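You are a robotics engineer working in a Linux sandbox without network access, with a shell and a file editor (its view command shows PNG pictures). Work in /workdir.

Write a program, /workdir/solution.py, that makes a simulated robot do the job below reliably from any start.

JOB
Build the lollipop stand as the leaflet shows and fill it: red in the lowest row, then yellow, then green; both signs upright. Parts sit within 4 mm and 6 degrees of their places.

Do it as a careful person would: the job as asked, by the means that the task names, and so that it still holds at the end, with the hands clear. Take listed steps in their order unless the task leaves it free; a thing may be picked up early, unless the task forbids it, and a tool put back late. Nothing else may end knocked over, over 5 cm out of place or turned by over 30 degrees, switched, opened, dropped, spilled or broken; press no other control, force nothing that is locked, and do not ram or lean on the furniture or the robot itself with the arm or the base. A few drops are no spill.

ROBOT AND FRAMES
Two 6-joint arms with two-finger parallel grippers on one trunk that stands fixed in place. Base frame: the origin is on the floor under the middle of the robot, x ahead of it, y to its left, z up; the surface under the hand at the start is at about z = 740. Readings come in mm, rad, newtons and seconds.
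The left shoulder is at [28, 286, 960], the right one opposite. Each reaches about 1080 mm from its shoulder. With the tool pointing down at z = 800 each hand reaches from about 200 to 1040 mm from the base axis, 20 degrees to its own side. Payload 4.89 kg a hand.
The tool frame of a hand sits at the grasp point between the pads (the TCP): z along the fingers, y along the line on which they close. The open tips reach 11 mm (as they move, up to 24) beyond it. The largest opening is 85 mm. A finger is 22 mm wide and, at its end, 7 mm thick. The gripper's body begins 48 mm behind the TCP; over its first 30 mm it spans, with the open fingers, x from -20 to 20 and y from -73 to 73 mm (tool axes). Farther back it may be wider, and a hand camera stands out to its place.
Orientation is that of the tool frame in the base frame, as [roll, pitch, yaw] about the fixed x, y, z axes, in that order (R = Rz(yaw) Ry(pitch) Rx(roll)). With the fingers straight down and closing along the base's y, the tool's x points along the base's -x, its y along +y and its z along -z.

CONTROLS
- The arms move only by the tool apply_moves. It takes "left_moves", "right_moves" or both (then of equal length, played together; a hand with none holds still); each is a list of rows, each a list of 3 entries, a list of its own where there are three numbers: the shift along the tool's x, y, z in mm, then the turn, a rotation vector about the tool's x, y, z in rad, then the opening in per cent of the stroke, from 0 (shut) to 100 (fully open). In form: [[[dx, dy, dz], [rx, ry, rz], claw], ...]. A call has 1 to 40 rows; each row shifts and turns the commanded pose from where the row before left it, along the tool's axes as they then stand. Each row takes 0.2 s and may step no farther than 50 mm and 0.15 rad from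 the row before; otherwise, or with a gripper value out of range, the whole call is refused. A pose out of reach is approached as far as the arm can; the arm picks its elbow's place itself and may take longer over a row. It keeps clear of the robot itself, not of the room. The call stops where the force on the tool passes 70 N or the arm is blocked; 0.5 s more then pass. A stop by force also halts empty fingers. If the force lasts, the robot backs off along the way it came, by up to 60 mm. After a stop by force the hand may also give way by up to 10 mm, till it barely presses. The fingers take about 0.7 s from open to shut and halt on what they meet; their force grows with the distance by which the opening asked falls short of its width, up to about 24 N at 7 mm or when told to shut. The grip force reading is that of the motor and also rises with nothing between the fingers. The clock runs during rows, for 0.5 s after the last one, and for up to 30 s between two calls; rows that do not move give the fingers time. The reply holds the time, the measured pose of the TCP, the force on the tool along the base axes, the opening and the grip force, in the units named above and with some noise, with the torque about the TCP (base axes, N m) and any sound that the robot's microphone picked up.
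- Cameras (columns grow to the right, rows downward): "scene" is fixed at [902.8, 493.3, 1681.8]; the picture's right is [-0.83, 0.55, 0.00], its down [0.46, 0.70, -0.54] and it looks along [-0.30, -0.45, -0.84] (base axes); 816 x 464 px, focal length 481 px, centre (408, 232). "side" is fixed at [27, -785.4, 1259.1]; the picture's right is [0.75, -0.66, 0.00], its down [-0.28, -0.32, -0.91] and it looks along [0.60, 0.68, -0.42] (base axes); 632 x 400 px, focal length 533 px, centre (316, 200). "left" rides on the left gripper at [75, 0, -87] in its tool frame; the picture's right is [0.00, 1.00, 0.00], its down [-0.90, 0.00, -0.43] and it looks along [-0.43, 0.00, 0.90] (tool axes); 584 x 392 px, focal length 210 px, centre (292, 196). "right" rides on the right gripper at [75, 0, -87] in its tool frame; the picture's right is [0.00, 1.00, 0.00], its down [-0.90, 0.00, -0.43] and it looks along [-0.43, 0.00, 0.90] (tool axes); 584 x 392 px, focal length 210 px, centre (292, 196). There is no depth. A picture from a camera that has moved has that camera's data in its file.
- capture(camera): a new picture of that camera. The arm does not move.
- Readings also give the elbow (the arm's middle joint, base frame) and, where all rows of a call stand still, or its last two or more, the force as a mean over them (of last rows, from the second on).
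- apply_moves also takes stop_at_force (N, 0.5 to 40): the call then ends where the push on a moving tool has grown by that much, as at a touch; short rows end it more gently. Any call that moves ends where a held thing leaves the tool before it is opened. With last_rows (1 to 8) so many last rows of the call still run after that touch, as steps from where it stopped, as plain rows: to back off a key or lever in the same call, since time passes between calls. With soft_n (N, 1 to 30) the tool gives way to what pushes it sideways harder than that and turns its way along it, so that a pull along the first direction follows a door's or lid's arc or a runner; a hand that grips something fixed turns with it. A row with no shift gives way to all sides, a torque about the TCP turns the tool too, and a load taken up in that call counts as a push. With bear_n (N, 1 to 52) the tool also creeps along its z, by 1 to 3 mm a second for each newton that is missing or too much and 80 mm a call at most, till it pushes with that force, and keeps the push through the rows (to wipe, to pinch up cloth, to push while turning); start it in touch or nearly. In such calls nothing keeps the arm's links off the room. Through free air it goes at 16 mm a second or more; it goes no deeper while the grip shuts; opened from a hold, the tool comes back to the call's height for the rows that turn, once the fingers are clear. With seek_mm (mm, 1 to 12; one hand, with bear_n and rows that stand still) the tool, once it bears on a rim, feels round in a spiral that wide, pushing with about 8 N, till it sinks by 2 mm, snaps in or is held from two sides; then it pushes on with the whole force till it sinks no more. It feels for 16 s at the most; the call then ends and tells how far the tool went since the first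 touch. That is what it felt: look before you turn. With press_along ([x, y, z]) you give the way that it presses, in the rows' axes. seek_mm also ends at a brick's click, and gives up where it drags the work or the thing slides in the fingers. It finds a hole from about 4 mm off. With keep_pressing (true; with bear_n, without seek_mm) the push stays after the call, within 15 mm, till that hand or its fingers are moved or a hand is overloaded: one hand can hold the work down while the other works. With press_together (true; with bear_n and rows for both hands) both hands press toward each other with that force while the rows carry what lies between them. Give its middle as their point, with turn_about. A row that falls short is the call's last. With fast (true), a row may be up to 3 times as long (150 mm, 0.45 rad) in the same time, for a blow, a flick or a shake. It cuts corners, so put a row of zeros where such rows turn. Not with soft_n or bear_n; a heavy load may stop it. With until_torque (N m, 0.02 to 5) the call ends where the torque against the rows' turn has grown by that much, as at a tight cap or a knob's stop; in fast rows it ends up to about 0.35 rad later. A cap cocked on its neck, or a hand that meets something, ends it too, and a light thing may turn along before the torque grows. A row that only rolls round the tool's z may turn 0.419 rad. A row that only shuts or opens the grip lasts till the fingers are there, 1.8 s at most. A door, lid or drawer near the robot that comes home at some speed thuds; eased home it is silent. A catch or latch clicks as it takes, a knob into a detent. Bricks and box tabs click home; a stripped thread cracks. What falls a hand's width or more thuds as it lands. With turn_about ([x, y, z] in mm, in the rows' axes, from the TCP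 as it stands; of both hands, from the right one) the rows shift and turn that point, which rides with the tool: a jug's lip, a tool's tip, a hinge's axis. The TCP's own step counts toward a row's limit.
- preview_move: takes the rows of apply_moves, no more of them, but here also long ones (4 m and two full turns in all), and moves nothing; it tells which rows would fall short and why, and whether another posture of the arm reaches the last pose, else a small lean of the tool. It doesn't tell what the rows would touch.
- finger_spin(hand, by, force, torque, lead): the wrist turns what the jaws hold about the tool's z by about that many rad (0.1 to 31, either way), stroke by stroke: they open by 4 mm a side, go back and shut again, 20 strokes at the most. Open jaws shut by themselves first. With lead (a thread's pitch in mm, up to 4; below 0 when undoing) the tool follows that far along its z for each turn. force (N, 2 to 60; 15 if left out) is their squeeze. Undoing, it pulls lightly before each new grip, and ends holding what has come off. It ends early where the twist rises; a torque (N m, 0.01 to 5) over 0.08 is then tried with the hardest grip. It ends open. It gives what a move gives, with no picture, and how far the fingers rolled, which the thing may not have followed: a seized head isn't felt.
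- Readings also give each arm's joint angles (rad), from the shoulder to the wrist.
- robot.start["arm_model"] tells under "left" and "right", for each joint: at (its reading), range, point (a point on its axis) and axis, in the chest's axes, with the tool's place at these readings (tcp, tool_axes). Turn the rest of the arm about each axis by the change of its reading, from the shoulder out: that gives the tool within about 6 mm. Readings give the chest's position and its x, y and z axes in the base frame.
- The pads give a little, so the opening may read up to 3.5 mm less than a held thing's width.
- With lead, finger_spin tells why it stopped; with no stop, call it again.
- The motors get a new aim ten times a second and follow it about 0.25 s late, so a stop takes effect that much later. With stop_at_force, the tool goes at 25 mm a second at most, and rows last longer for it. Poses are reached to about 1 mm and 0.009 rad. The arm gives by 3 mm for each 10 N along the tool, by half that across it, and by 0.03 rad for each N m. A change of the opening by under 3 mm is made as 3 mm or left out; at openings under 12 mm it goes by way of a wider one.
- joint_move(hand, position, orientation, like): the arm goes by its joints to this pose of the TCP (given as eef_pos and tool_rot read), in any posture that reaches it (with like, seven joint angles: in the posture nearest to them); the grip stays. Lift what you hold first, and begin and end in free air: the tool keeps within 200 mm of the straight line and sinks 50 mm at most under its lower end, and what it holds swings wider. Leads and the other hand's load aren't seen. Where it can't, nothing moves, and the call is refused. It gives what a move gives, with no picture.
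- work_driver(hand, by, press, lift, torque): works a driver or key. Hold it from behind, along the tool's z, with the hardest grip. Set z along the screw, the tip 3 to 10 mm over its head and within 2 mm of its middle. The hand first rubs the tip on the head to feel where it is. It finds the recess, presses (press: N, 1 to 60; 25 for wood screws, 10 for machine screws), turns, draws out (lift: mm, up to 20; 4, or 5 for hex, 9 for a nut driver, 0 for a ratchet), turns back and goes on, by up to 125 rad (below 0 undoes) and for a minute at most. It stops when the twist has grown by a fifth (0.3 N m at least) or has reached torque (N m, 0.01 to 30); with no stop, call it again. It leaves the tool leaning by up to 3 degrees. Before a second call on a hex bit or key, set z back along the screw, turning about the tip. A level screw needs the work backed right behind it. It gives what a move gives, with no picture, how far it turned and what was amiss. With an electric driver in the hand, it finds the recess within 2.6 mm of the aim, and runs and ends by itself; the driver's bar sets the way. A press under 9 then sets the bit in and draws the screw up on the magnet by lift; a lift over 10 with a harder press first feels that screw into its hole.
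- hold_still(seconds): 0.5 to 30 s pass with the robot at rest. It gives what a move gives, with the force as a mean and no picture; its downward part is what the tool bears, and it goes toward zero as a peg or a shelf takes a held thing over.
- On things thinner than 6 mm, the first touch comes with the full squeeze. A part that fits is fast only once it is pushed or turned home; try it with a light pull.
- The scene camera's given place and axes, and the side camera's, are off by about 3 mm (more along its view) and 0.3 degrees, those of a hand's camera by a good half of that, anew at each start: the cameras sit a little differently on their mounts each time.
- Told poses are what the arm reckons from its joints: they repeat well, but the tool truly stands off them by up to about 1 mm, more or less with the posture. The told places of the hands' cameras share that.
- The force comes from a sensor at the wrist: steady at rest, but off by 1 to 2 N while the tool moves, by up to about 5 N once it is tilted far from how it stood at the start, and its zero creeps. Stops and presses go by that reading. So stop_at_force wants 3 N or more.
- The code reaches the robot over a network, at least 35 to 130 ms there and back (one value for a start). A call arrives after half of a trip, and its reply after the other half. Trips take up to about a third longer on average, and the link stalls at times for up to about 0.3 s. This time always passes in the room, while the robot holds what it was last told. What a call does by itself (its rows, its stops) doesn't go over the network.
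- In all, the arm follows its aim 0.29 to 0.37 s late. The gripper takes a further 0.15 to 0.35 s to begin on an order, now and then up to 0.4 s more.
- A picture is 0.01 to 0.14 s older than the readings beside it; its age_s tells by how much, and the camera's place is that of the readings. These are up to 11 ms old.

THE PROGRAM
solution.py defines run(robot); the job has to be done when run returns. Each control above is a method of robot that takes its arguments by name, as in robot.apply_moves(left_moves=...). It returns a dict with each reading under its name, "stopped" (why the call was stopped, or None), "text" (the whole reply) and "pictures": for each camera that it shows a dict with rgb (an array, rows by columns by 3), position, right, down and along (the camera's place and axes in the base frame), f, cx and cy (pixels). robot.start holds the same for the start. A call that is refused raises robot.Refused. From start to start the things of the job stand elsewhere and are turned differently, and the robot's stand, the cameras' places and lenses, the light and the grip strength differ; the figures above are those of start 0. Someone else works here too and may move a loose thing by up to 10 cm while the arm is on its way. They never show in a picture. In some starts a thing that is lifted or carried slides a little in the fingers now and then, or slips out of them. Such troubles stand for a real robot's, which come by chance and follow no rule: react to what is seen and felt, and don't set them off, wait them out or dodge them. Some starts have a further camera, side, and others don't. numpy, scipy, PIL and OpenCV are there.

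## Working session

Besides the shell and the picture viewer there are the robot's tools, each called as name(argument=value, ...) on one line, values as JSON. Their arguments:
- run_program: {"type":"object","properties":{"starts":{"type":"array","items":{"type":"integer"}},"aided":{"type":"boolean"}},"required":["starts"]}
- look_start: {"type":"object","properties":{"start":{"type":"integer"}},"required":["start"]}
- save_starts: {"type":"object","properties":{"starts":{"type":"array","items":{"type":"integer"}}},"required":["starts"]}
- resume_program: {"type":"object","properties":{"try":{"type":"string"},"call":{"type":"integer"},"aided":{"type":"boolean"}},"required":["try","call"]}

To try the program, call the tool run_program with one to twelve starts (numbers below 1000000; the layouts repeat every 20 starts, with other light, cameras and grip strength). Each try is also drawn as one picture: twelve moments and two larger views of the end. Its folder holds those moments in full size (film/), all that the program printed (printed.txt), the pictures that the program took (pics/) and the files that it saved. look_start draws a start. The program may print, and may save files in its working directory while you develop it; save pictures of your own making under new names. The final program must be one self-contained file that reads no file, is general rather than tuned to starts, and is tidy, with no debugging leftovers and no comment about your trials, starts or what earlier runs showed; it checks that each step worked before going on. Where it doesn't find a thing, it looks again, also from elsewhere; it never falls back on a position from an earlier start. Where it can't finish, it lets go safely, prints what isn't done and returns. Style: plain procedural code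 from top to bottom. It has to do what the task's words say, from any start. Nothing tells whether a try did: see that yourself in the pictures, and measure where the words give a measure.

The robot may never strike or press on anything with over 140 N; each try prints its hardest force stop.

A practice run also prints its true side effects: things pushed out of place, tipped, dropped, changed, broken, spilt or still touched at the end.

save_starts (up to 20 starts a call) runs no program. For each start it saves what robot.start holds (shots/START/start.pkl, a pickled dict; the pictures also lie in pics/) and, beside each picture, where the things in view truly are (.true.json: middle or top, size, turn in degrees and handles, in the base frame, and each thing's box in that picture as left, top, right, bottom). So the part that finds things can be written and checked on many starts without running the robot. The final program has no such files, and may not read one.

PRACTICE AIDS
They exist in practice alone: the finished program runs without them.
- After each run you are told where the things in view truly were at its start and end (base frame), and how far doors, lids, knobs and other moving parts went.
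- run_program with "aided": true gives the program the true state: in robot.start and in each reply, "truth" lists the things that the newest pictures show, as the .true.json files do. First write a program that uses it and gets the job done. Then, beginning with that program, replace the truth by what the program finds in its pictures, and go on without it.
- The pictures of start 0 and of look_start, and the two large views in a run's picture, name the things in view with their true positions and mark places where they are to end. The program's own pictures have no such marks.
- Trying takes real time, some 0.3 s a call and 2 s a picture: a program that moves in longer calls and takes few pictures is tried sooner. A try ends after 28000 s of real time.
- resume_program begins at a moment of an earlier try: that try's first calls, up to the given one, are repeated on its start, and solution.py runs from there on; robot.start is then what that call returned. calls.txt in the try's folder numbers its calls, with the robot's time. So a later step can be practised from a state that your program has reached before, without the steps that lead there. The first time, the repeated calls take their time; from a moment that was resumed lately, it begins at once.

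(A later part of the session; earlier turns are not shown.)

```bash
cd /workdir && cat p1.py p2.py
```

```text
"""Builds the lollipop stand in the leaflet's order and fills it. Lengths in mm, angles in degrees."""
import itertools

import cv2
import numpy as np
from scipy.optimize import least_squares
from scipy.spatial.transform import Rotation

# ---------------------------------------------------------------- frames

TABLE = 740.0
UP = np.array([0.0, 0.0, 1.0])


def unit(v):
    return v / np.linalg.norm(v, axis=-1, keepdims=True)


def frame(position=(0, 0, 0), rotation=np.eye(3)):
    T = np.eye(4)
    T[:3, :3], T[:3, 3] = rotation, position
    return T


def shift(x=0.0, y=0.0, z=0.0):
    return frame((x, y, z))


def turn(axis, degrees):
    i, j = {"x": (1, 2), "y": (2, 0), "z": (0, 1)}[axis]
    c, s = np.cos(np.radians(degrees)), np.sin(np.radians(degrees))
    T = np.eye(4)
    T[i, i], T[i, j], T[j, i], T[j, j] = c, -s, s, c
    return T


def nudge(six):
    """A frame from three shifts and a rotation vector in degrees."""
    return frame(six[:3], cv2.Rodrigues(np.radians(np.asarray(six[3:], float)))[0])


def inverse(T):
    return frame(-T[:3, :3].T @ T[:3, 3], T[:3, :3].T)


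def carry(T, points):
    return np.asarray(points, float) @ T[:3, :3].T + T[:3, 3]


def lying(x, y, yaw, z=TABLE):
    return shift(x, y, z) @ turn("z", yaw)


def pointing(position, direction):
    """A frame with z along a direction and x as nearly upward as it can be."""
    z = unit(np.asarray(direction, float))
    y = unit(np.cross(z, UP + [1e-3, 0, 0]))
    return frame(position, np.array([np.cross(y, z), y, z]).T)


def heading(v):
    return np.degrees(np.arctan2(v[1], v[0]))


def between(a, b):
    return np.degrees(np.arccos(np.clip(np.sum(unit(a) * unit(b), axis=-1), -1, 1)))


def apart(A, B):
    """Distance and angle between two frames."""
    cosine = (np.trace(A[:3, :3].T @ B[:3, :3]) - 1) / 2
    return np.linalg.norm(A[:3, 3] - B[:3, 3]), np.degrees(np.arccos(np.clip(cosine, -1, 1)))


def box(x0, x1, y0, y1, z0, z1):
    """The eight corners of a box; 4, 2 and 1 are the neighbours of corner 0 along x, y and z."""
    return np.array(list(itertools.product((x0, x1), (y0, y1), (z0, z1))), float)


# Tool pointing down, with its camera on the +x side.
DOWN = turn("x", 180)
DIRECTIONS = np.array([(turn("z", a) @ turn("y", dip))[:3, 0] for dip in range(-39, 90, 3)
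                       for a in np.arange(0, 360, 1.5 / np.cos(np.radians(dip)))])

# ---------------------------------------------------------------- the parts
# Each part has its origin under its middle. The base's x runs from front to back; the other parts
# have x along their length (a cheek's toward its low end) and y through their thickness.

SHAPES = {
    "base": [box(-94, 94, -122, 122, 0, 18)],
    "block": [box(-75, 75, -95, 95, 0, 28)],
    "rack": [box(-63, 63, -134, 134, 0, 18)],
    "rail": [box(-118, 118, -12, 12, 0, 25)],
    "plate": [box(-40, 40, -2, 2, 0, 38), box(-37, 37, -2, 2, 0, 42)],
    "sign": [box(-118, 118, -2, 2, 0, 85), box(-113, 113, -2, 2, 0, 90), box(-108, 108, -2, 2, 0, 95)],
    "cheek": [box(a, b, -3, 3, 0, top) for a, b, top in (
        (-72, -64.5, 160), (-59.5, -52, 160), (-72, -52, 140), (-72, -44.6, 85), (-72, -10, 78), (-19.4, -10, 85),
        (-72, -2.6, 61), (-72, 32, 54), (22.6, 32, 61), (-72, 39.4, 37), (-72, 72, 30), (64.6, 72, 37))],
    # The leaflet, from the middle of its foot, with its prop, the carton beside it and the wall behind it.
    "leaflet": [carry(turn("y", 30), box(0, 6, -212, 212, 0, 308)), box(150, 260, -212, 212, 0, 268),
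                box(-5, 260, -640, -212, 0, 125), box(205, 400, -1100, 900, 0, 900)],
}
COLOURS = ("green", "yellow", "red")
SHAPES.update({colour: [box(-11, 11, -11, 11, -12, 12), box(-2, 2, -2, 2, 12, 71)] for colour in COLOURS})
HOLES = (-69.0, -23.0, 23.0, 69.0)
BLOCK_HOLES = np.array([(x, y, 28.0) for x in (-50, 0, 50) for y in HOLES])
RAIL_HOLES = np.array([(x, 0.0, 25.0) for x in HOLES])
BALL, STICK, STICK_RADIUS, HOLE_DEPTH = 12.5, 71.0, 2.0, 17.0
WRAPPER = ((0, 12.0), (6, 8.3), (11, 4.8), (16, 3.3), (20, 4.5))

# Where the parts stand in the rack, and where they belong on the base.
IN_RACK = {
    "cheek 1": lying(-45, 40, 90, 6), "cheek 2": lying(1, 40, 90, 6),
    "plate": lying(-45, -85, 90, 6), "sign": lying(45, 0, 90, 6),
}
SEATS = {
    "cheek": [lying(9, y, 180, 6) for y in (-100, 100)], "plate": [lying(-81, 0, 90, 6)],
    "rail": [lying(x, 0, 90, z) for x, z in ((-43, 31), (-1, 55), (41, 79))], "sign": [lying(71, 0, 90, 136)],
}


def kind_of(name):
    return name.split()[0]


def middle_of(name):
    corners = np.vstack(SHAPES[kind_of(name)])
    return (corners.min(0) + corners.max(0)) / 2


def turned(name, axis, degrees):
    """A turn of a part about an axis through its middle."""
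    return shift(*middle_of(name)) @ turn(axis, degrees) @ shift(*-middle_of(name))


def pieces_of(name, T):
    return [carry(T, piece) for piece in SHAPES[kind_of(name)]]


# ---------------------------------------------------------------- the hand

def tip_reach(gap):
    """How far the finger tips stand beyond the TCP at an opening."""
    return np.sqrt(57.15 ** 2 - (gap / 2 - 4.9) ** 2) - 32.4


def hand_outline(gap):
    """Convex pieces, in the tool frame, that cover the hand as its own camera sees it."""
    face, tip = gap / 2, tip_reach(gap)
    pieces = [box(-21, 21, -42, 42, -80, -47)]
    for side in (-1, 1):
        pad = box(-11, 11, face, face + 12, tip - 38, tip)
        link = np.vstack([box(-15, 15, face - 3, face + 33, tip - 52, tip - 38), box(-20, 20, 5, 72, -80, -60)])
        pieces += [pad * [1, side, 1], link * [1, side, 1]]
    return pieces

# ---------------------------------------------------------------- reach and clearance
# A solid is a row of 16 numbers: middle, axes, half sizes, and a radius by which the box is rounded out.

JOINT_RANGE = np.array([[-170, 61], [-95, 112], [7, 159], [-66, 271], [18, 147], [-175, 175]])
SHOULDER = np.array([60.0, -420.0, 960.0])
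MIRROR = {"right": np.array([1.0, 1.0, 1.0]), "left": np.array([1.0, -1.0, 1.0])}


def solid(T, half=(0, 0, 0), radius=0.0):
    return np.concatenate([T[:3, 3], T[:3, :3].ravel(), half, [radius]])


def boxed(pieces, radius=0.0):
    rows = []
    for corners in pieces:
        edges = corners[[4, 2, 1]] - corners[0]
        rows.append(solid(frame(corners.mean(0), unit(edges).T), np.linalg.norm(edges, axis=1) / 2, radius))
    return rows


def corners_of(body):
    half = body[12:15] + body[15]
    return carry(frame(body[:3], body[3:12].reshape(3, 3)), box(*np.ravel([-half, half], "F")))


def placed(poses, solids):
    """Solids carried along by each of some frames: an array of poses by solids by 16."""
    solids, R = np.asarray(solids), poses[:, None, :3, :3]
    middle = (R @ solids[:, :3, None])[..., 0] + poses[:, None, :3, 3]
    axes = (R @ solids[:, 3:12].reshape(-1, 3, 3)).reshape(len(poses), -1, 9)
    return np.concatenate([middle, axes, np.broadcast_to(solids[:, 12:], middle.shape[:2] + (4,))], -1)


def separation(a, b):
    """A lower bound of the distance within each pair of solids; below zero where they overlap."""
    Ra, Rb = a[:, 3:12].reshape(-1, 3, 3), b[:, 3:12].reshape(-1, 3, 3)
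    R = Ra.transpose(0, 2, 1) @ Rb
    t = np.einsum("nij,ni->nj", Ra, b[:, :3] - a[:, :3])
    back = np.einsum("nij,ni->nj", R, t)
    own, other = np.broadcast_to(np.eye(3), R.shape), R.transpose(0, 2, 1)
    nearest = [t - np.clip(t, -a[:, 12:15], a[:, 12:15]), np.einsum("nij,nj->ni", R, back - np.clip(back, -b[:, 12:15], b[:, 12:15]))]
    axes = np.concatenate([own, other, np.cross(own[:, :, None], other[:, None]).reshape(-1, 9, 3), np.stack(nearest, 1)], 1)
    length = np.linalg.norm(axes, axis=-1)
    gaps = np.abs(axes @ t[..., None]) - np.abs(axes) @ a[:, 12:15, None] - np.abs(axes @ R) @ b[:, 12:15, None]
    return np.where(length > 1e-6, gaps[..., 0] / (length + 1e-12), -99).max(1) - a[:, 15] - b[:, 15]


def nearness(moving, obstacles, far=30.0):
    """For each set of moving solids, the least distance to the obstacles, counted up to far."""
    obstacles = np.asarray(obstacles)
    flat = moving.reshape(-1, 16)
    size = np.linalg.norm(flat[:, 12:15], axis=1) + flat[:, 15] + far
    least, pairs = np.full(len(flat), far), []
    for k, obstacle in enumerate(obstacles):
        local = np.abs((flat[:, :3] - obstacle[:3]) @ obstacle[3:12].reshape(3, 3)) - obstacle[12:15]
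        near = np.flatnonzero((np.maximum(local, 0) ** 2).sum(1) < (size + obstacle[15]) ** 2)
        pairs.append(np.stack([near, np.full(len(near), k)]))
    i, k = np.hstack(pairs)
    np.minimum.at(least, i, separation(flat[i], obstacles[k]))
    return least.reshape(moving.shape[:2]).min(1)


def posture(side, poses):
    """The arm's joint angles at each tool pose, the degrees it has to spare there, and points along its links."""
    z, x = poses[:, :3, 2] * MIRROR[side], poses[:, :3, 0] * MIRROR[side]
    wrist = poses[:, :3, 3] * MIRROR[side] - 242.1 * z - SHOULDER
    radius = np.hypot(wrist[:, 0], wrist[:, 1])
    pan = np.arctan2(wrist[:, 1], wrist[:, 0]) - np.arcsin(133.8 / np.maximum(radius, 134))
    ahead = np.stack([np.cos(pan), np.sin(pan), 0 * pan], -1)
    across = np.cross(UP, ahead)
    link = unit(np.cross(z, across) + 1e-9)
    forearm_end = wrist - 100 * link
    out, up = (forearm_end * ahead).sum(1), forearm_end[:, 2]
    cosine = np.clip((out ** 2 + up ** 2 - 425 ** 2 - 392 ** 2) / (2 * 425 * 392), -1, 1)
    elbow = np.arccos(cosine)
    lift = np.arctan2(out, up) - np.arctan2(392 * np.sin(elbow), 425 + 392 * cosine)
    pitch = lift + elbow - np.arctan2(-link[:, 2], (link * ahead).sum(1))
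    roll = np.arctan2((x * np.cross(link, z)).sum(1), -(x * link).sum(1))
    joints = np.degrees(np.stack([pan, lift, elbow, pitch, np.arccos(np.clip((z * across).sum(1), -1, 1)), roll], -1))
    spare = np.column_stack([joints - JOINT_RANGE[:, 0], JOINT_RANGE[:, 1] - joints, (radius - 210) / 8]).min(1)
    elbow_at = 425 * (np.sin(lift)[:, None] * ahead + np.cos(lift)[:, None] * UP)
    forearm = [elbow_at + share * (forearm_end - 127 * across - elbow_at) for share in (0.4, 0.6, 0.8, 1.0)]
    points = np.stack([wrist + 55 * z, wrist, wrist - 25 * z, forearm_end, forearm_end - 60 * across] + forearm, 1)
    return joints, spare, (points + SHOULDER) * MIRROR[side]


def tool_pose(side, joints):
    pan, lift, elbow, pitch, tilt, roll = np.radians(joints)
    ahead = np.array([np.cos(pan), np.sin(pan), 0.0])
    across = np.cross(UP, ahead)
    upper, fore, link = (np.sin(a) * ahead + np.cos(a) * UP for a in (lift, lift + elbow, lift + elbow - pitch + np.pi / 2))
    z = np.cos(tilt) * across + np.sin(tilt) * np.cross(across, link)
    x = np.sin(roll) * np.cross(link, z) - np.cos(roll) * link
    position = SHOULDER + 425 * upper + 392 * fore + 133.8 * across + 100 * link + 242.1 * z
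    position, x, z = np.array([position, x, z]) * MIRROR[side]
    return frame(position, np.array([x, np.cross(z, x), z]).T)


def hand_solids(gap):
    """The hand in its tool frame; the farther from the finger tips, the more margin is built in."""
    face, tip = gap / 2, tip_reach(gap)
    solids = boxed([box(-20, 20, -70, 70, -92, -50), box(-57, -30, -23, 23, -123, -83), box(38, 105, -22, 22, -125, -82)], 2)
    solids.append(solid(shift(z=-150), (12, 12, 34), 29))
    for side in (1, -1):
        flip = [1, side, 1]
        solids += boxed([box(-11, 11, face, face + 7.5, tip - 38, tip) * flip, box(-7, 7, face, face + 12.5, tip - 38, tip - 5) * flip])
        solids += boxed([box(-14, 14, face - 2, face + 31, -36, tip - 38) * flip, box(-19, 19, 8, face / 2 + 52, -50, -34) * flip], 1)
    return solids


def arm_solids(side, pose, gap):
    return list(placed(pose[None], hand_solids(gap))[0]) + [solid(shift(*p), radius=70) for p in posture(side, pose[None])[2][0]]


def clearance(side, poses, gap, obstacles, load=(), margin=7):
    """How far hand, load and arm stay from the obstacles at each pose; -99 where the joints lack their margin."""
    poses = np.asarray(poses)
    _, spare, points = posture(side, poses)
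    reached, result = spare > margin, np.full(len(poses), -99.0)
    if reached.any():
        arm = np.tile(solid(np.eye(4), radius=58), (reached.sum(), points.shape[1], 1))
        arm[..., :3] = points[reached]
        result[reached] = nearness(np.hstack([placed(poses[reached], hand_solids(gap) + list(load)), arm]), obstacles)
    return result


def line(A, B, step=44.0, step_angle=7.5):
    """Poses from A (left out) straight to B."""
    swing = Rotation.from_matrix(B[:3, :3] @ A[:3, :3].T).as_rotvec(degrees=True)
    n = int(max(apart(A, B)[0] / step, np.linalg.norm(swing) / step_angle)) + 1
    return [frame(A[:3, 3] + share * (B[:3, 3] - A[:3, 3]), (nudge([0, 0, 0, *(share * swing)]) @ A)[:3, :3])
            for share in np.arange(1, n + 1) / n]


def sweep(side, A, B, step=44.0, step_angle=7.5):
    """Poses from A (left out) to B, with the joints turning evenly."""
    first, last = posture(side, np.array([A, B]))[0]
    coarse = [tool_pose(side, joints) for joints in np.linspace(first, last, 7)]
    longest = np.max([np.divide(apart(S, T), (step, step_angle)) for S, T in zip(coarse, coarse[1:])])
    return [tool_pose(side, joints) for joints in np.linspace(first, last, int(6 * longest) + 2)[1:]]


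def raised(side, T, height):
    """A pose lifted to a height, and drawn toward the shoulder or away from it as far as the arm needs."""
    inward = unit((SHOULDER * MIRROR[side] - T[:3, 3]) * [1, 1, 0])
    poses = np.array([shift(*(inward * d + UP * (height - T[2, 3]))) @ T for d in sorted(range(-160, 300, 20), key=abs)])
    joints, spare, _ = posture(side, poses)
    good = (spare > 3) & (joints[:, 2] > 24)
    return poses[np.argmax(good)] if height > T[2, 3] and good.any() else T


def route(side, start, goal, gap, obstacles, load=()):
    """The lowest way from pose to pose that stays clear, or None."""
    ends = clearance(side, [start, goal], gap, obstacles, load, -99) - 2
    if ends[1] < -4:
        return None
    margin = min(posture(side, start[None])[1][0], 3) - 2
    for height, move in itertools.product((0, 860, 920, 980, 1040, 1100, 1160), (line, lambda *poses: sweep(side, *poses))):
        A, B = raised(side, start, height), raised(side, goal, height)
        up, across, down = [start] + line(start, A, 15), move(A, B, 15, 4), line(B, goal, 15)
        poses = np.array(up + across + down)
        if np.abs(np.diff(posture(side, poses)[0], axis=0)).max() < 20:
            growing = [min(ends + 0.04 * np.array([sum(apart(T, A)), sum(apart(T, B))])) for T in across]
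            needed = np.minimum(15, [ends[0]] * len(up) + growing + [ends[1]] * len(down))
            if (clearance(side, poses, gap, obstacles, load, margin) > needed).all():
                way = line(start, A) + move(A, B) + line(B, goal)
                return [T for T, before in zip(way, [start] + way) if sum(apart(T, before)) > 0.01] or [goal]
    return None
```

```bash
cd /workdir && cat p4.py
```

```text
# ---------------------------------------------------------------- moving and looking

class Setback(Exception):
    """A step did not go as it should."""


SIDES = ("left", "right")
OTHER = {"left": "right", "right": "left"}
REST = {"left": lying(400, 600, 180, 1100) @ DOWN, "right": lying(400, -600, 180, 1100) @ DOWN}

table_top = boxed([box(0, 1300, -900, 900, TABLE - 200, TABLE)])
hands = {}    # for each side: its pose, its opening, what it holds, and what is known of its camera
things = {}   # where each thing is believed to be
seats = {}    # for each thing that is in its place: its frame on the base
racked = []   # the parts that have not yet been taken from the rack
fallen = []   # the parts that were found lying anyhow
snags = []    # tool poses at which a grasp failed


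def solids_of(name, T):
    if kind_of(name) in COLOURS:
        return [solid(T, radius=BALL), solid(T @ shift(z=STICK / 2), (0, 0, STICK / 2 - 1), STICK_RADIUS)]
    return boxed(pieces_of(name, T))


def surroundings(side, but=None, world=None):
    """The solids of all things but one, and of the other arm, which rests unless it holds something."""
    other = hands[OTHER[side]]
    arm = arm_solids(OTHER[side], other["pose"] if other["holds"] else REST[OTHER[side]], 85)
    return arm + [s for name, T in (world or things).items() if name != but for s in solids_of(name, T)]


def load_of(name, grasp):
    """A held thing in the tool frame; a flat part together with the room into which it may slide."""
    sags = (0, 25) if kind_of(name) in PAINT and abs(grasp[1, 1]) > 0.9 else (0,)
    return [s for sag in sags for s in solids_of(name, inverse(grasp) @ shift(z=-sag))]


def note(reply):
    for side, hand in hands.items():
        hand["pose"] = frame(reply[side + "_eef_pos"], Rotation.from_euler("xyz", reply[side + "_tool_rot"]).as_matrix())
        hand["gap"] = reply[side + "_finger_gap"]
        if hand["holds"]:
            things[hand["holds"]] = hand["pose"] @ inverse(hand["grasp"])


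def drive(robot, side, poses, opening=None, **options):
    """Leads a hand through poses; returns why it was stopped, or None."""
    hand = hands[side]
    hand["opening"] = hand["opening"] if opening is None else opening
    poses = [T for before, after in zip([hand["pose"]] + poses, poses) for T in line(before, after, 49, 8.4)]
    for first in range(0, len(poses), 40):
        rows, aim = [], hand["pose"]
        for T in poses[first:first + 40]:
            step, aim = inverse(aim) @ T, T
            rows.append([step[:3, 3].tolist(), Rotation.from_matrix(step[:3, :3]).as_rotvec().tolist(), hand["opening"] / 0.85])
        reply = robot.apply_moves(**{side + "_moves": rows}, **options)
        note(reply)
        log(side, len(rows), options, reply, aim)  # dbg
        if hand["holds"] and hand["opening"] == 0 and hand["gap"] < hand["width"] - 2.5:
            hand["holds"] = None
            raise Setback("it slipped out of the fingers")
        if reply["stopped"]:
            return reply["stopped"]
    return None


def slide(robot, side, goal, step=44.0, opening=None, **options):
    return drive(robot, side, line(hands[side]["pose"], goal, step), opening, **options)


def grip(robot, side, opening):
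    drive(robot, side, [hands[side]["pose"]], opening)
    return hands[side]["gap"]


def go(robot, side, goal, opening=None):
    """Takes a hand to a pose by a clear way, after the other hand has made room."""
    hand, other = hands[side], hands[OTHER[side]]
    if goal is not REST[side] and not other["holds"] and apart(other["pose"], REST[OTHER[side]])[0] > 15:
        go(robot, OTHER[side], REST[OTHER[side]], 85)
    load = load_of(hand["holds"], hand["grasp"]) if hand["holds"] else ()
    way = route(side, hand["pose"], goal, hand["gap"], table_top + surroundings(side, hand["holds"]), load)
    if way is None:
        raise Setback("there is no clear way")
    stop = drive(robot, side, way, opening)
    if not stop and 1.5 < sum(apart(hand["pose"], goal)) < 25:
        stop = slide(robot, side, goal)
    if stop or sum(apart(hand["pose"], goal)) > 6:
        raise Setback(f"the arm did not get there ({stop})")


def camera_frame(picture):
    u, _, w = np.linalg.svd(np.array([picture["right"], picture["down"], picture["along"]], float).T)
    return frame(picture["position"], u @ w)


def take_picture(robot, side):
    hand, reply = hands[side], robot.capture(camera=side)
    picture = reply["pictures"][side]
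    told = camera_frame(picture)
    view = {"side": side, "rgb": picture["rgb"].astype(np.float32) / hand["tint"], "channels": {},
            "at": told @ hand["correction"], "tool": told @ inverse(hand["mount"]),
            "f": picture["f"], "centre": np.array([picture["cx"], picture["cy"]]) - 0.5,
            "depths": np.full(picture["rgb"].shape[:2], 5000, np.float32)}
    view["open"] = free_of(view, [carry(view["tool"], piece) for piece in hand_outline(hand["gap"])])
    snap(view, reply)  # dbg
    return view


def look(robot, side, point, azimuths, slope, distance):
    """Pictures of a point from each azimuth that can be reached, at about a slope from the vertical."""
    views = []
    for azimuth in azimuths:
        poses = np.array([lying(*point[:2], azimuth + swing, point[2]) @ turn("y", slope * share) @ shift(z=distance + extra)
                          @ turn("z", roll) @ turn("y", -11) @ DOWN @ shift(-75, 0, 87)
                          for share, swing, extra in ((1, 0, 0), (1, 15, 0), (1, -15, 0), (0.6, 0, 0), (0.6, 0, 50))
                          for roll in (0, 60, -60, 120, -120, 180)])
        obstacles = table_top + surroundings(side)
        for pose in poses[clearance(side, poses, 85, obstacles) > 20][:4]:
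            if route(side, hands[side]["pose"], pose, 85, obstacles):
                go(robot, side, pose, 85)
                views.append(take_picture(robot, side))
                break
    return views


def by_reach(point):
    return sorted(SIDES, key=lambda side: np.linalg.norm(point - SHOULDER * MIRROR[side]))


def survey(robot, attempt):
    """Pictures of the whole table from above, from other places at each attempt."""
    offset = ((0, 0), (-30, 45), (10, -45), (-60, 0))[attempt % 4]
    stations = {"left": ((560, 260, 15), (740, 260, 0)), "right": ((560, -400, 15), (740, -400, 0), (740, -100, 0), (560, -100, 15))}
    views = []
    for side in sorted(SIDES, key=lambda side: -apart(hands[side]["pose"], REST[side])[0]):
        for x, y, lean in stations[side]:
            go(robot, side, lying(x + offset[0], y + offset[1], 180, 1060) @ turn("y", -lean) @ DOWN, 85)
            views.append(take_picture(robot, side))
    return views


# ---------------------------------------------------------------- learning where things are

FLAT = np.array([1, 1, 0, 0, 0, 0.25])
WIDE = (12, 6, 3, 2.5)


def loose(kind):
    return [name for name in things if kind_of(name) == kind and name not in seats]


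def set_base(T):
    things["base"] = T
    things.update({name: T @ seat for name, seat in seats.items()})


def others(*names):
    """The pieces of all things that may hide something, but for the named ones."""
    return [piece for name, T in things.items() if name not in (*names, "base", "leaflet") for piece in pieces_of(name, T)]


def past_things(views, *names):
    """Pictures that know where the base and the other things block the sight of the named ones."""
    return [behind(view, others(*names) + pieces_of("base", things["base"])) for view in views]


def calibrate(robot, side):
    """Sees the base from four sides, which shows how the hand's camera really sits."""
    base, views = things["base"], []
    for swing in (-125, -45, 45, 125):
        azimuth = heading(base[:3, 3] - SHOULDER * MIRROR[side]) + 180 + swing
        poses = np.array([lying(*base[:2, 3], azimuth + change, 940) @ shift(-40) @ DOWN for change in (0, 15, -15, 30, -30)])
        for pose in poses[clearance(side, poses, 85, surroundings(side), margin=3) > 15][:1]:
            go(robot, side, pose, 85)
            views.append(take_picture(robot, side))
    base, share, correction = fit_outline([(view, SHAPES["base"], "dark") for view in views], base, 20 * FLAT, WIDE,
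                                          camera=[1.2, 1.2, 2, 0.15, 0.15, 0.15])
    LOG("cal", side, round(share, 2), six(correction), six(base))  # dbg
    if share < 0.55:
        raise Setback("the base is not where it was seen")
    set_base(base)
    return views, correction


def face_base(views):
    """Turns the base's frame so that its front is at the slot of the price plate."""
    def slot_depth(base):
        points = carry(base @ SEATS["plate"][0], [[(x, y, 12) for x in range(-36, 37, 6)] for y in (-7, 0, 7)])
        shades = np.array([sample(channel(view, "shade"), project(view, points)[0], np.nan) for view in views])
        return np.nanmedian(shades[:, 1] - np.maximum(shades[:, 0], shades[:, 2]))

    LOG("slot", [slot_depth(things["base"] @ turn("z", yaw)) for yaw in (0, 180)])  # dbg
    set_base(max((things["base"] @ turn("z", yaw) for yaw in (0, 180)), key=slot_depth))


def find_rack(views):
    score, rack = search(views, rack_probes(racked), range(0, 360, 3), cell=4)[0]
    LOG("rack", round(score, 2), six(rack))  # dbg
    if score < 0.45:
        raise Setback("the rack is not to be seen")
    things["rack"] = rack
    things.update({name: rack @ IN_RACK[name] for name in racked})


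def uncovered(view, name):
    """A picture without what may hide an upright flat part or look like it, and without its foot."""
    local, half = inverse(things[name]), np.abs(SHAPES[kind_of(name)])[..., 0].max()
    front = np.sign(carry(local, view["at"][:3, 3])[1])
    hiding = [piece for other, at in things.items() if other not in (name, "base", "rack", "leaflet") for piece in pieces_of(other, at)
              if kind_of(other) == kind_of(name) or (front * carry(local, piece)[:, 1]).max() > 0]
    return without(view, hiding + [carry(things[name], box(-half - 3, half + 3, -4, 4, -10, 13))])


def fit_base(views, spread=2, reaches=(8, 4, 2.5)):
    """The base's frame as its outline and those of the cheeks on it show it, and the share that was met."""
    sights = [(without(view, others()), SHAPES["base"], "dark") for view in views]
    sights += [(uncovered(view, name), pieces_of(name, seat), "blue") for name, seat in seats.items() if kind_of(name) == "cheek" for view in views]
    base, share, _ = fit_outline(sights, things["base"], spread * FLAT, reaches)
    LOG("base", len(views), round(share, 2), six(inverse(things["base"]) @ base), off("base", base))  # dbg
    return base, share


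def fit_part(views, name):
    """A part's frame as the pictures show it, and whether they show it well."""
    T, kind = things[name], kind_of(name)
    if kind == "rail":
        views = [without(view, others(*(n for n in things if kind_of(n) in ("cheek", "rail", "rack", "block"))), 1) for view in views]
        T, rings = fit_dots(views, RAIL_HOLES, T, "blue", 6, (5, 5, 5, 0.5, 4, 3))
        LOG("fit", name, rings, six(T), off(name, T))  # dbg
        return T, rings >= max(4, 2.4 * len(views))
    standing = T[2, 2] > 0.98 and not any(hand["holds"] for hand in hands.values())
    if standing:
        T = T @ turned(name, "x", np.degrees(np.arcsin(T[2, 1])) * -(kind == "plate"))
    sights = [(uncovered(view, name), SHAPES[kind], PAINT[kind]) for view in views]
    T, share, _ = fit_outline(sights, T, (5, 5, 5, 0.15 if standing and kind == "plate" else 2, 3, 3), WIDE)
    LOG("fit", name, round(share, 2), six(T), off(name, T))  # dbg
    return T, share > 0.5


def find_block(views):
    score, block = search(views, rim_probes("is wood", 75, 95, 28, 1, 9), range(0, 180, 4), cell=4)[0]
    LOG("block", round(score, 2), six(block))  # dbg
    if score < 0.55:
        raise Setback("the block is not to be seen")
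    things["block"] = fit_dots(views, BLOCK_HOLES, block, "shade", 2.5, 20 * FLAT, 10)[0]


def find_table_edge(views):
    """Notes where the table ends on the right."""
    area = np.repeat(things["block"][:2, 3], 2) + [-260, 0, -520, -130]
    light, seen = plan_map(views, "light", TABLE, area, 1.0)
    steps = np.median((light[:, 6:] - light[:, :-6]) * (seen[:, 6:] == seen[:, :-6]), axis=0)
    edge = area[2] + 3 + np.argmax(np.convolve(steps, np.ones(5), "same"))
    LOG("edge", edge - things["block"][1, 3], steps.max())  # dbg
    table_top[:] = boxed([box(0, 1300, edge - 2, 900, TABLE - 200, TABLE)])


def find_base(views):
    """Finds the base again: where it was, or else anywhere on the table."""
    old = things["base"]
    base, share = fit_base(views, 4)
    if share < 0.5:
        set_base(search(views, base_probes(), heading(old[:3, 0]) + np.arange(-60, 61, 3))[0][1])
        base, share = fit_base(views, 10, WIDE)
    set_base(base if share >= 0.5 and sum(apart(base, old)) > 4 else old)
    if share < 0.5:
        raise Setback("the base is not to be seen")


def renew(kind, frames):
    """Replaces what is believed of the loose things of a kind."""
    for name in loose(kind):
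        del things[name]
    for T in frames:
        things[next(f"{kind} {n}" for n in itertools.count(1) if f"{kind} {n}" not in things)] = T


def find_rails(views):
    """Notes the loose rails; returns whether all were found."""
    taken, found = [things[name] for name in seats if kind_of(name) == "rail"], []
    if len(taken) == 3:
        return True
    guesses = [things[name] for name in loose("rail")] + [things["base"] @ seat for seat in SEATS["rail"] if seats]
    for T in guesses + [T for _, T in search(views, rail_probes(), range(0, 180, 2), count=12, spacing=15)]:
        T, rings = fit_dots(views, RAIL_HOLES, T, "blue", 6, 6 * FLAT, 5)
        LOG("rail 0", rings, six(T))  # dbg
        clear = all(nearness(np.array([solids_of("rail", T)]), solids_of("rail", other))[0] > -8 for other in found + taken)
        if rings >= 4 and clear:
            found.append(T)
        if len(found + taken) == 3:
            break
    renew("rail", found)
    return len(found + taken) == 3


def find_fallen(robot, name, views):
    """Finds a part that may lie anyhow: roughly in pictures of the table, then from close by."""
    kind = kind_of(name)
    alike = [piece for other, T in things.items() if other != name and kind_of(other) in (kind, PAINT.get(kind), "leaflet") for piece in pieces_of(other, T)]
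    guesses = [things["base"] @ seat for seat in SEATS[kind]] + [things["rack"] @ T for other, T in IN_RACK.items() if other == name]
    views = [without(view, alike) for view in past_things(views, name)]
    if views:
        things[name], score = hunt(views, kind, guesses)
        LOG("hunt", name, round(score), six(things[name]))  # dbg
    middle = carry(things[name], middle_of(name))
    close = look(robot, by_reach(middle)[0], middle, heading(things[name][:3, 0]) + np.array([55, 125, 235, 305]), 40, 270)
    if len(views + close) < 2:
        raise Setback("it cannot be looked at")
    views += [without(view, alike) for view in past_things(close, name)]
    things[name], score = hunt(views, kind, guesses + [things[name]])
    LOG("hunt", name, round(score), six(things[name]), things[name][2, :3].round(2).tolist(), off(name, things[name]))  # dbg
    if score < 30:
        del things[name]
        raise Setback("it is not to be seen")
    if kind == "rail":
        rolled = [things[name] @ turned(name, "x", roll) for roll in (180, 0, 90, -90, 45, -45)]
        T, rings = max((fit_dots(close, RAIL_HOLES, T, "blue", 6, (5, 5, 5, 3, 3, 3)) for T in rolled), key=lambda fit: fit[1])
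        LOG("rolls", rings, T[2, :3].round(2).tolist())  # dbg
        things[name] = T if rings >= 3 else rolled[0]
    else:
        T, seen = fit_part(close, name)
        things[name] = T if seen else things[name]
        if kind != "cheek":
            things[name] = print_upward(past_things(close, name), kind, things[name])
    fallen.append(name)


def find_lollipops(robot, views, colour):
    """Notes the loose lollipops of a colour, with a closer look at doubtful ones; returns whether all were found."""
    def prepared(views):
        return [without(view, alike, 3) for view in past_things(views, *(name for hue in COLOURS for name in loose(hue)))]

    def is_new(centre):
        return len(planted + found) < 4 and all(np.linalg.norm(centre - T[:3, 3]) > 20 for T in planted + found)

    planted, found, doubts = [things[name] for name in seats if kind_of(name) == colour], [], []
    if len(planted) == 4:
        return True
    alike = [piece for T in planted for piece in pieces_of(colour, T)] + pieces_of("plate", things.get("plate", np.eye(4))) * (colour == "yellow")
    views = prepared(views)
    balls = find_balls(views, colour, WORK_AREA, (13, 27, 41, 60, 80))
    if seats:
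        balls += find_balls(views, colour, np.repeat(things["base"][:2, 3], 2) + [-150, 150, -150, 150], range(70, 180, 13))
    pictured = [s for name in ("leaflet", "sign") if name in things for s in solids_of(name, things[name])]
    for _, centre in sorted(balls, key=lambda ball: -ball[0]):
        if is_new(centre) and nearness(np.array([[solid(shift(*centre))]]), pictured)[0] > 8:
            T, wrapper, stick = spot_lollipop(views, colour, centre)
            LOG(colour, centre, T[:3, 3], np.round(T[:3, 2], 2).tolist(), round(wrapper, 2), round(stick, 2))  # dbg
            if wrapper > 0.78 and stick > 0.3 and is_new(T[:3, 3]):
                found.append(T)
            elif wrapper > 0.4:
                doubts.append((wrapper, T[:3, 3]))
    for centre in [centre for _, centre in sorted(doubts, key=lambda doubt: -doubt[0]) if is_new(centre)][:5]:
        if is_new(centre):
            close = prepared(look(robot, by_reach(centre)[0], centre, (0, 90, 180, 270), 25, 200))
            T, wrapper, stick = spot_lollipop(close or views, colour, centre)
            LOG("doubt", colour, centre, T[:3, 3], np.round(T[:3, 2], 2).tolist(), round(wrapper, 2), round(stick, 2))  # dbg
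            if wrapper > 0.68 and stick > 0.1 and is_new(T[:3, 3]):
                found.append(T)
    renew(colour, found)
    return len(planted + found) == 4


def learn_table(robot, attempt):
    """Finds all things, and the tint and the true place of each hand's camera."""
    things.clear()
    for hand in hands.values():
        hand.update(tint=np.ones(3, np.float32), correction=np.eye(4))
    views = survey(robot, attempt)
    for side in SIDES:
        hands[side]["tint"] = table_tint([view for view in views if view["side"] == side])
    views = [dict(view, rgb=view["rgb"] / hands[view["side"]]["tint"]) for view in views]
    for name, probes, yaws, cell in (("leaflet", leaflet_probes(), range(-9, 10, 3), 4), ("base", base_probes(), range(0, 180, 3), 3)):
        score, things[name] = search(views, probes, yaws, cell=cell)[0]
        LOG(name, round(score, 2), six(things[name]))  # dbg
        if score < 0.55:
            raise Setback(f"the {name} is not to be seen")
    racked[:] = IN_RACK
    find_rack(views)
    for side in sorted(SIDES, key=lambda side: -apart(hands[side]["pose"], REST[side])[0]):
        close, correction = calibrate(robot, side)
        hands[side]["correction"] = correction
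        views = [dict(view, at=view["at"] @ correction) if view["side"] == side else view for view in views + close]
    face_base(views)
    find_block(views)
    find_table_edge(views)
    if not all([find_rails(views)] + [find_lollipops(robot, views, colour) for colour in COLOURS]):
        raise Setback("not all rails and lollipops are to be seen")
```

```bash
cd /workdir && sed -n 1,340p p5.py
```

```text
# ---------------------------------------------------------------- choosing a grasp
# A grasp is (cost, the tool's frame in the thing's frame, opening before it, width held).

STAND_OFF = 70.0
RISE = {"cheek": 50, "plate": 50, "rail": 50, "sign": 68, "green": 45, "yellow": 45, "red": 45}
MOUTH = {"cheek": 12, "plate": 12, "rail": 13, "sign": 30}
# For dragging a part: how wide the fingers stand, and where they press.
PRESS = {"cheek": (45, [(-28, 0, 42), (0, 0, 20)]), "plate": (40, [(0, 0, 21)]),
         "rail": (85, [(x, 0, 12) for x in (0, 60, -60)]), "sign": (85, [(x, 0, 47) for x in (0, 55, -55)])}


def face_grasps(kind):
    """Grasps from above on a part's faces; deep ones near its centre of mass cost least."""
    width, middle, heights, offsets, openings = {
        "cheek": (6, -21, (54, 58, 62, 66, 70), (0,), (20, 15)), "plate": (4, 0, (25, 30), (0, 18, -18), (20, 14)),
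        "rail": (24, 0, (12.5, 16, 20), (0, 20, -20, 46, -46), (40, 32)), "sign": (4, 0, (48, 56, 64, 72, 76, 80), (0,), (20, 14)),
    }[kind]
    return [(0.25 * (z - heights[0]) + 0.06 * abs(offset) + 0.04 * abs(tilt) + 0.15 * (openings[0] - opening),
             shift(middle + offset, 0, z) @ turn("z", flip) @ turn("y", tilt) @ DOWN @ shift(z=-14), opening, width)
            for z in heights for offset in offsets for tilt in (0, 15, -15, 25, -25, 45, -45) for flip in (0, 180) for opening in openings]


def edge_grasps(kind, slants):
    """Grasps on the side edges of a part that lies on its face, with the hand slanted toward the part's top."""
    spans = {"cheek": ((0, -41, 82, 62), (2, -62, 125, 20)), "plate": ((0, 0, 33, 80),)}.get(kind, ())
    grasps = []
    for (cost, x, z, width), face, slant, flip, depth in itertools.product(spans, (1, -1), slants, (90, -90), (6, 0.5)):
        G = turn("x", face * (slant - 90)) @ turn("z", flip) @ DOWN
        corner = min(carry(G, [(a, 0, tip_reach(width)) for a in (-11, 11)]), key=lambda point: face * point[1] - 0.01 * point[2])
        grasps.append((6 + cost + 0.05 * abs(slant) - 0.2 * depth, shift(*([x, -face * depth, z] - corner)) @ G, min(width + 12, 85), width))
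    return grasps


def by_edges(way):
    return abs(way["grasp"][0, 1]) > 0.9 and kind_of(way["name"]) in PAINT


def placing_grasps(kind):
    """Grasps from which a thing can be put in its place; a lollipop's are on the ball, slanted from its stick."""
    if kind not in COLOURS:
        return face_grasps(kind) + edge_grasps(kind, (20, 32, 45))
    return [(0.06 * abs(slant - 43) + 2.0 * bool(flip) + 0.15 * (40 - opening),
             turn("z", roll) @ turn("y", -slant) @ shift(3, 0, -16) @ turn("z", flip), opening, 25)
            for slant in (31, 41, 51, 61) for roll in range(0, 360, 15) for flip in (0, 180) for opening in (40, 33)]


def moving_grasps(name):
    """All grasps by which a thing can be taken as it lies."""
    kind, T = kind_of(name), things[name]
    if kind in PAINT:
        return edge_grasps(kind, (0, 20, -20, 40, -40))
    if kind == "rail":
        return [(0.03 * abs(x) + 0.04 * abs(tilt) + 0.15 * (40 - opening), turned(name, "x", rail_roll(name)) @ shift(x, 0, 17)
                 @ turn("z", flip) @ turn("y", tilt) @ DOWN @ shift(z=-24), opening, 24.5)
                for x in range(-75, 76, 15) for tilt in (0, 20, -20) for flip in (0, 180) for opening in (40, 32)]
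    leans = [(0, 0)] + list(itertools.product((18, 36), range(0, 360, 45)))
    grasps = [(0.02 * lean + 0.4 * (depth - 16) + 0.15 * (40 - opening), inverse(T) @ shift(*T[:3, 3]) @ turn("z", toward)
               @ turn("y", lean) @ turn("z", roll) @ DOWN @ shift(z=-depth), opening, 25)
              for lean, toward in leans for roll in range(0, 360, 20) for depth in (16, 22, 26) for opening in (40, 32)]
    return grasps + [(1.5 + 0.05 * (along - 38) + 0.15 * (20 - opening), shift(z=along) @ turn("z", roll) @ turn("y", -slant)
                      @ shift(z=-21) @ turn("z", flip), opening, 4)
                     for along in (38, 50, 60) for slant in (81, 100) for roll in range(-30, 31, 15) for flip in (0, 180) for opening in (20, 13)]


def rail_roll(name):
    """The quarter turns about its length that a rail lacks to be upright."""
    return max((0, 90, -90, 180), key=lambda roll: (things[name] @ turn("x", roll))[2, 2])


def release_opening(width):
    return float(np.clip(width + 8, 14, 85))


def room_at(side, poses, opening, width, obstacles, own=()):
    """The least clearance of a hand that comes to each pose open and leaves it upward shut, or the other way round."""
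    poses = np.array(poses)
    room = np.where(clearance(side, poses, width, table_top) > 0.3, 99.0, -99.0)
    steps = [(poses @ shift(z=-back), opening, obstacles + list(own)) for back in (0, 12, 25, 45, STAND_OFF)]
    for moved, gap, solids in steps + [(shift(z=up) @ poses, width, obstacles) for up in (0, 25, 68)]:
        room[room > 0] = np.minimum(room[room > 0], clearance(side, moved[room > 0], gap, solids))
    return room


def rated_grasps(name, grasps, sides, world):
    """The grasps that are free, as (merit, side, grasp), the best first."""
    T, rated = world[name], []
    for side, sizes in itertools.product(sides, {grasp[2:] for grasp in grasps}):
        group = [grasp for grasp in grasps if grasp[2:] == sizes and (T @ grasp[1])[2, 2] < (0.2 if name == "sign" else -0.35)]
        if group:
            rooms = room_at(side, [T @ grasp[1] for grasp in group], *sizes, surroundings(side, name, world), solids_of(name, T))
            for room, grasp in zip(rooms, group):
                if room > 1:
                    tool = T @ grasp[1]
                    failures = sum(sum(apart(tool, snag)) < 25 for snag in snags)
                    rated.append((min(room, 7) - grasp[0] - 3 * abs(tool[2, 1]) - 0.5 * sides.index(side) - 3 * failures, side, grasp))
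    return sorted(rated, key=lambda entry: -entry[0])


def plan(name, grasps, targets, sides=None, world=None, rated=None):
    """The best way to bring a thing to one of the targets, or None."""
    world, best = world or things, None
    rise = shift(z=RISE[kind_of(name)])
    for merit, side, (_, G, opening, width) in (rated or rated_grasps(name, grasps, sides or by_reach(world[name][:3, 3]), world))[:60]:
        if best and merit <= best["merit"]:
            break
        obstacles, ends = surroundings(side, name, world), [target @ G for target in targets]
        rooms = room_at(side, ends, release_opening(width), width, obstacles)
        merits = np.where(rooms > 1.5, merit - np.maximum(4 - rooms, 0) - np.linspace(0, 2, len(targets)) * (len(targets) > 2), -99)
        for k in np.argsort(-merits)[:3]:
            if rooms[k] < 1.5 or best and merits[k] <= best["merit"]:
                break
            if route(side, rise @ world[name] @ G, rise @ ends[k], width, table_top + obstacles, load_of(name, G)):
                best = {"name": name, "side": side, "grasp": G, "opening": opening, "width": width, "target": targets[k], "merit": merits[k]}
    return best


def best_plan(names, targets):
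    plans = [plan(name, placing_grasps(kind_of(name)), targets) for name in names]
    return max((way for way in plans if way), key=lambda way: way["merit"], default=None)


def spare_places(name, world):
    """Free places where a thing could be laid on the table, the nearest first.

    A rail that is not upright is set on its edge, so that it tips a quarter turn toward upright.
    """
    kind = kind_of(name)
    if kind in COLOURS:
        rests, yaws = [pointing((0, 0, BALL), (np.sqrt(STICK ** 2 - (BALL - STICK_RADIUS) ** 2), 0, STICK_RADIUS - BALL))], (0, 40, -40, 80, -80)
    else:
        rolls = (90, -90) if kind in PAINT else (52 * np.sign(rail_roll(name)) - rail_roll(name),)
        rests, yaws = [turn("x", roll) @ shift(*-middle_of(name)) for roll in rolls], range(0, 360, 30)
        rests = [shift(z=-np.min(pieces_of(name, rest), (0, 1))[2]) @ rest for rest in rests]
    spots = itertools.product(np.arange(420, things["leaflet"][0, 3] - 90, 40), np.arange(things["block"][1, 3] - 200, 400, 40))
    places = np.array([lying(x, y, yaw) @ rest for x, y in spots for yaw in yaws for rest in rests])
    places = places[nearness(placed(places, solids_of(name, np.eye(4))), surroundings("left", name, {**things, **world}), 60) > 45]
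    far = np.linalg.norm(places[:, :3, 3] - things[name][:3, 3], axis=1)
    return places[np.argsort(far + np.random.default_rng(len(snags)).uniform(0, 150, len(far)))]


def aside_plan(name, targets, world):
    """A way to lay a thing down where, in a world, it can be taken to one of the targets; or None."""
    kind, ways = kind_of(name), []
    rated = rated_grasps(name, moving_grasps(name), by_reach(things[name][:3, 3]), things)
    for place in spare_places(name, world)[:60] if rated else ():
        later = {"merit": 7} if kind == "rail" else plan(name, placing_grasps(kind), targets, world={**world, name: place})
        rolls = range(0, 360, 10) if kind in COLOURS else (0,)
        way = later and plan(name, None, [shift(z=1) @ place @ turn("z", roll) for roll in rolls], rated=rated[:20 + len(ways) * 10])
        if way:
            ways.append((way["merit"] + later["merit"], way))
            if len(ways) > 7 or later["merit"] > 6 and way["merit"] > rated[0][0] - 2:
                break
    return max(ways, key=lambda entry: entry[0], default=(0, None))[1]


# ---------------------------------------------------------------- taking and putting down

def last_look(robot, side, name):
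    """Makes sure from the stand-off that a rail or a lollipop still lies where it was seen."""
    if kind_of(name) in COLOURS:
        T, wrapper, stick = fit_lollipop([take_picture(robot, side)], kind_of(name), things[name], (3, 3, 0, 1.5, 1.5))
        LOG("pre", round(wrapper, 2), round(stick, 2), six(inverse(things[name]) @ T), off(name, T))  # dbg
        if wrapper < 0.7 or apart(T, things[name])[0] > 7:
            raise Setback("it is not where it was seen")
        things[name] = T
    elif kind_of(name) == "rail" and things[name][2, 2] > 0.9:
        if fit_dots([take_picture(robot, side)], RAIL_HOLES, things[name], "blue", 6, 2 * FLAT, 5)[1] < 2:
            raise Setback("it is not where it was seen")


def take(robot, way):
    """Goes to a thing, grips it and lifts it clear."""
    side, name = way["side"], way["name"]
    LOG("way", side, name, round(way["merit"], 1), six(way["grasp"]), way["opening"], things[name][:3, 3])  # dbg
    hand = hands[side]
    snags.append(things[name] @ way["grasp"])
    go(robot, side, snags[-1] @ shift(z=-STAND_OFF), way["opening"])
    last_look(robot, side, name)
    goal = things[name] @ way["grasp"]
    hand.update(width=way["width"], engaged=True)
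    stop = slide(robot, side, goal @ shift(z=-45), stop_at_force=8) or slide(robot, side, goal, 8, stop_at_force=8)
    if stop and apart(hand["pose"], goal)[0] > 4:
        raise Setback("the fingers met something on their way")
    if by_edges(way):
        advance = tip_reach(way["width"]) - tip_reach(way["opening"])
        lower(robot, side, shift(z=-5 - advance) @ goal, 4, 1)
        slide(robot, side, hand["pose"] @ shift(z=-advance - 0.3))
    if abs(grip(robot, side, 0) - way["width"]) > 2.5:
        raise Setback("the fingers did not close on it")
    snags.pop()
    grasp = way["grasp"] @ shift(*(carry(inverse(goal), hand["pose"][:3, 3]) * [1, 0, 1]))
    hand.update(holds=name, grasp=grasp, taken_from=things[name])
    if name in racked:
        racked.remove(name)
    if slide(robot, side, shift(z=RISE[kind_of(name)]) @ hand["pose"], 8):
        raise Setback("it did not come free")


def bring(robot, side, target):
    """Carries the held thing to a place above a target."""
    go(robot, side, shift(z=RISE[kind_of(hands[side]["holds"])]) @ target @ hands[side]["grasp"])


def lower(robot, side, goal, force=6, step=3):
    """Goes down to a pose, or until something is touched; returns the height that is left."""
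    slide(robot, side, goal, step, stop_at_force=force)
    return hands[side]["pose"][2, 3] - goal[2, 3]


def let_go(robot, side):
    """Opens the fingers and draws the hand back."""
    hand = hands[side]
    hand.update(holds=None, engaged=False)
    grip(robot, side, release_opening(max(hand["width"], hand["gap"] - 2)))
    slide(robot, side, hand["pose"] @ shift(z=-STAND_OFF), 12)


def put_down(robot, side, target):
    bring(robot, side, target)
    lower(robot, side, shift(z=-2) @ target @ hands[side]["grasp"], 4)
    let_go(robot, side)


def move_aside(robot, names, targets, world):
    """Lays one of the things down anew, so that it can be taken to one of the targets; returns its name, or None."""
    way = next(filter(None, (aside_plan(name, targets, world) for name in names)), None)
    if way:
        take(robot, way)
        put_down(robot, way["side"], way["target"])
        if kind_of(way["name"]) in COLOURS:
            things[way["name"]] = pointing(way["target"][:3, 3] - UP, way["target"][:3, 2])
    return way and way["name"]


def drag_path(name):
    """Shifts by which a thing can slide to open table; the sign goes on until its top juts over the table's edge."""
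    T, edge = things[name], corners_of(table_top[0])[0, 1]
    own = lying(*carry(T, middle_of(name))[:2], heading(T[:3, 2] + 0.1 * T[:3, 1]))
    x, y, yaw = np.meshgrid(np.arange(max(300, things["block"][0, 3] - 440), things["leaflet"][0, 3] + 150, 25),
                            edge + np.arange(-8, 1100, 25), np.arange(0, 360, 10), indexing="ij")
    shifts = np.array([lying(*cell) for cell in zip(x.flat, y.flat, yaw.flat)]) @ inverse(own)
    obstacles = [s for other, at in things.items() if other != name for s in solids_of(other, at)]
    room = nearness(placed(shifts, solids_of(name, T)), obstacles).reshape(x.shape)
    tolls = (0.06 * (30 - room)) ** 4 + 5 * (y < edge + 60) + 1e4 * ((y < edge) | (x == x.min()))
    if name == "sign":
        goals = (y > edge) & (y < edge + 20) & (yaw == 270) & (x > 380) & (x < things["block"][0, 3] - 120)
    else:
        room = nearness(placed(shifts[::36] @ own, [solid(np.eye(4), (0, 0, 200))]), obstacles, 300).reshape(x.shape[:2] + (1,))
        goals = (room > np.linalg.norm(np.ptp(SHAPES[kind_of(name)], axis=(0, 1))) / 2 + 45) & (y > edge + 120) & (x > 400)
        goals &= np.hypot(x - own[0, 3], y - own[1, 3]) > 60
    steps = np.array([step for step in itertools.product((-1, 0, 1), repeat=3) if any(step[:2])])
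    lengths, costs = np.linalg.norm(steps, axis=1), np.where(goals, 0, 1e6)
    for _ in range(80):
        costs = np.minimum(costs, np.min([np.roll(costs, step, (0, 1, 2)) + length for step, length in zip(steps, lengths)], 0) + tolls)
    swing = (yaw - heading(own[:3, 0]) + 180) % 360 - 180
    cells = [np.unravel_index(np.argmin(np.hypot(x - own[0, 3], y - own[1, 3]) + np.abs(swing) + 1e4 * (y < edge)), x.shape)]
    while 0 < costs[cells[-1]] < 1e6:
        near = (cells[-1] + steps) % x.shape
        cells.append(tuple(near[np.argmin(costs[tuple(near.T)] + lengths)]))
    return [shifts.reshape(x.shape + (4, 4))[cell] for cell in cells[1:] or cells]


def drag(robot, name):
    """Presses the finger tips on a thing and slides it some way along its path."""
    T, path = things[name], [np.eye(4)] + drag_path(name)[:12]
    top = np.max(pieces_of(name, T), (0, 1))[2]
    wide, spots = PRESS.get(kind_of(name), (0, [(0, 0, 0)]))
    options = []
    for side, spot, (opening, yaw) in itertools.product(SIDES, spots, [(wide, 90), (wide, 270)] + [(0, yaw) for yaw in range(0, 360, 45)]):
        x, y, z = carry(T, spot)
        start = lying(x, y, heading(T[:3, 0]) + yaw, min(z + 12, top) + tip_reach(opening)) @ DOWN
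        poses = np.array([shift(z=top - z + 25) @ start] + [step @ start for step in path])
        good = clearance(side, poses, opening, surroundings(side, name)) > 2
        good[1:] &= np.abs(np.diff(posture(side, poses)[0], axis=0)).max(1) < 30
        count = np.argmin(np.append(good, False))
        options.append((min(count, 8) + 0.1 * count + 4 * (opening == wide) - 0.1 * spots.index(spot) - 99 * (count < 3), side, opening, poses[:count]))
    merit, side, opening, poses = max(options, key=lambda option: option[0])
    LOG("drag", name, side, opening, len(poses), len(path), six(path[len(poses) - 2]))  # dbg
    if merit < 0:
        raise Setback("no grasp is free")
    hand = hands[side]
    go(robot, side, poses[0], opening)
    height = lower(robot, side, shift(z=-25) @ poses[1], 4) - 25
    drive(robot, side, [shift(z=height) @ T for A, B in zip(poses[1:], poses[2:]) for T in line(A, B, 12)], bear_n=7)
    things[name] = path[len(poses) - 2] @ T
    slide(robot, side, shift(z=60) @ hand["pose"], 12)


def make_ready(robot, name, targets):
    """Lays a thing down anew or drags it, so that it becomes easier to bring to one of the targets."""
    if not move_aside(robot, [name], targets, things):
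        drag(robot, name)
    if kind_of(name) not in COLOURS:
        find_fallen(robot, name, [])


def recover(robot):
    """After a setback: puts back what a hand still holds, and frees the hands."""
    for side, hand in hands.items():
        try:
            if hand["holds"]:
                slide(robot, side, shift(z=25) @ hand["pose"], 8, stop_at_force=15)
                put_down(robot, side, hand["taken_from"])
        except Setback as trouble:
            print(f"It could not be put back: {trouble}")
            if hand["holds"]:
                lower(robot, side, shift(z=TABLE - hand["pose"][2, 3]) @ hand["pose"])
        if hand["engaged"]:
            let_go(robot, side)
        if not route(side, hand["pose"], REST[side], hand["gap"], table_top + surroundings(side)):
            slide(robot, side, shift(z=50) @ hand["pose"], 12, stop_at_force=8)


def find_again(robot, kind, attempt):
    """Looks over the whole table for the base and for the loose things."""
    views = survey(robot, attempt)
    find_base(views)
    find_block(views)
    if racked:
        find_rack(views)
    if kind in COLOURS:
        views += check_holes(robot)
    fallen.clear()
    if not find_rails(views) and kind == "rail":
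        find_fallen(robot, next(f"rail {n}" for n in (1, 2, 3) if f"rail {n}" not in things), views)
    for name in [name for name in IN_RACK if kind_of(name) == kind and name not in seats][:1]:
        find_fallen(robot, name, views)
    for colour in COLOURS:
        if not find_lollipops(robot, views, colour) and colour == kind:
            views += look(robot, SIDES[attempt % 2], carry(things["base"], 30 * UP), range(15 * attempt, 360, 60), 50, 300)
            find_lollipops(robot, views, colour)


# ---------------------------------------------------------------- building the stand

def measure(robot, side, name):
    """Looks at a part from several sides and notes where it really is."""
    middle, along = carry(things[name], middle_of(name)), heading(things[name][:3, 0])
    if kind_of(name) == "rail":
```

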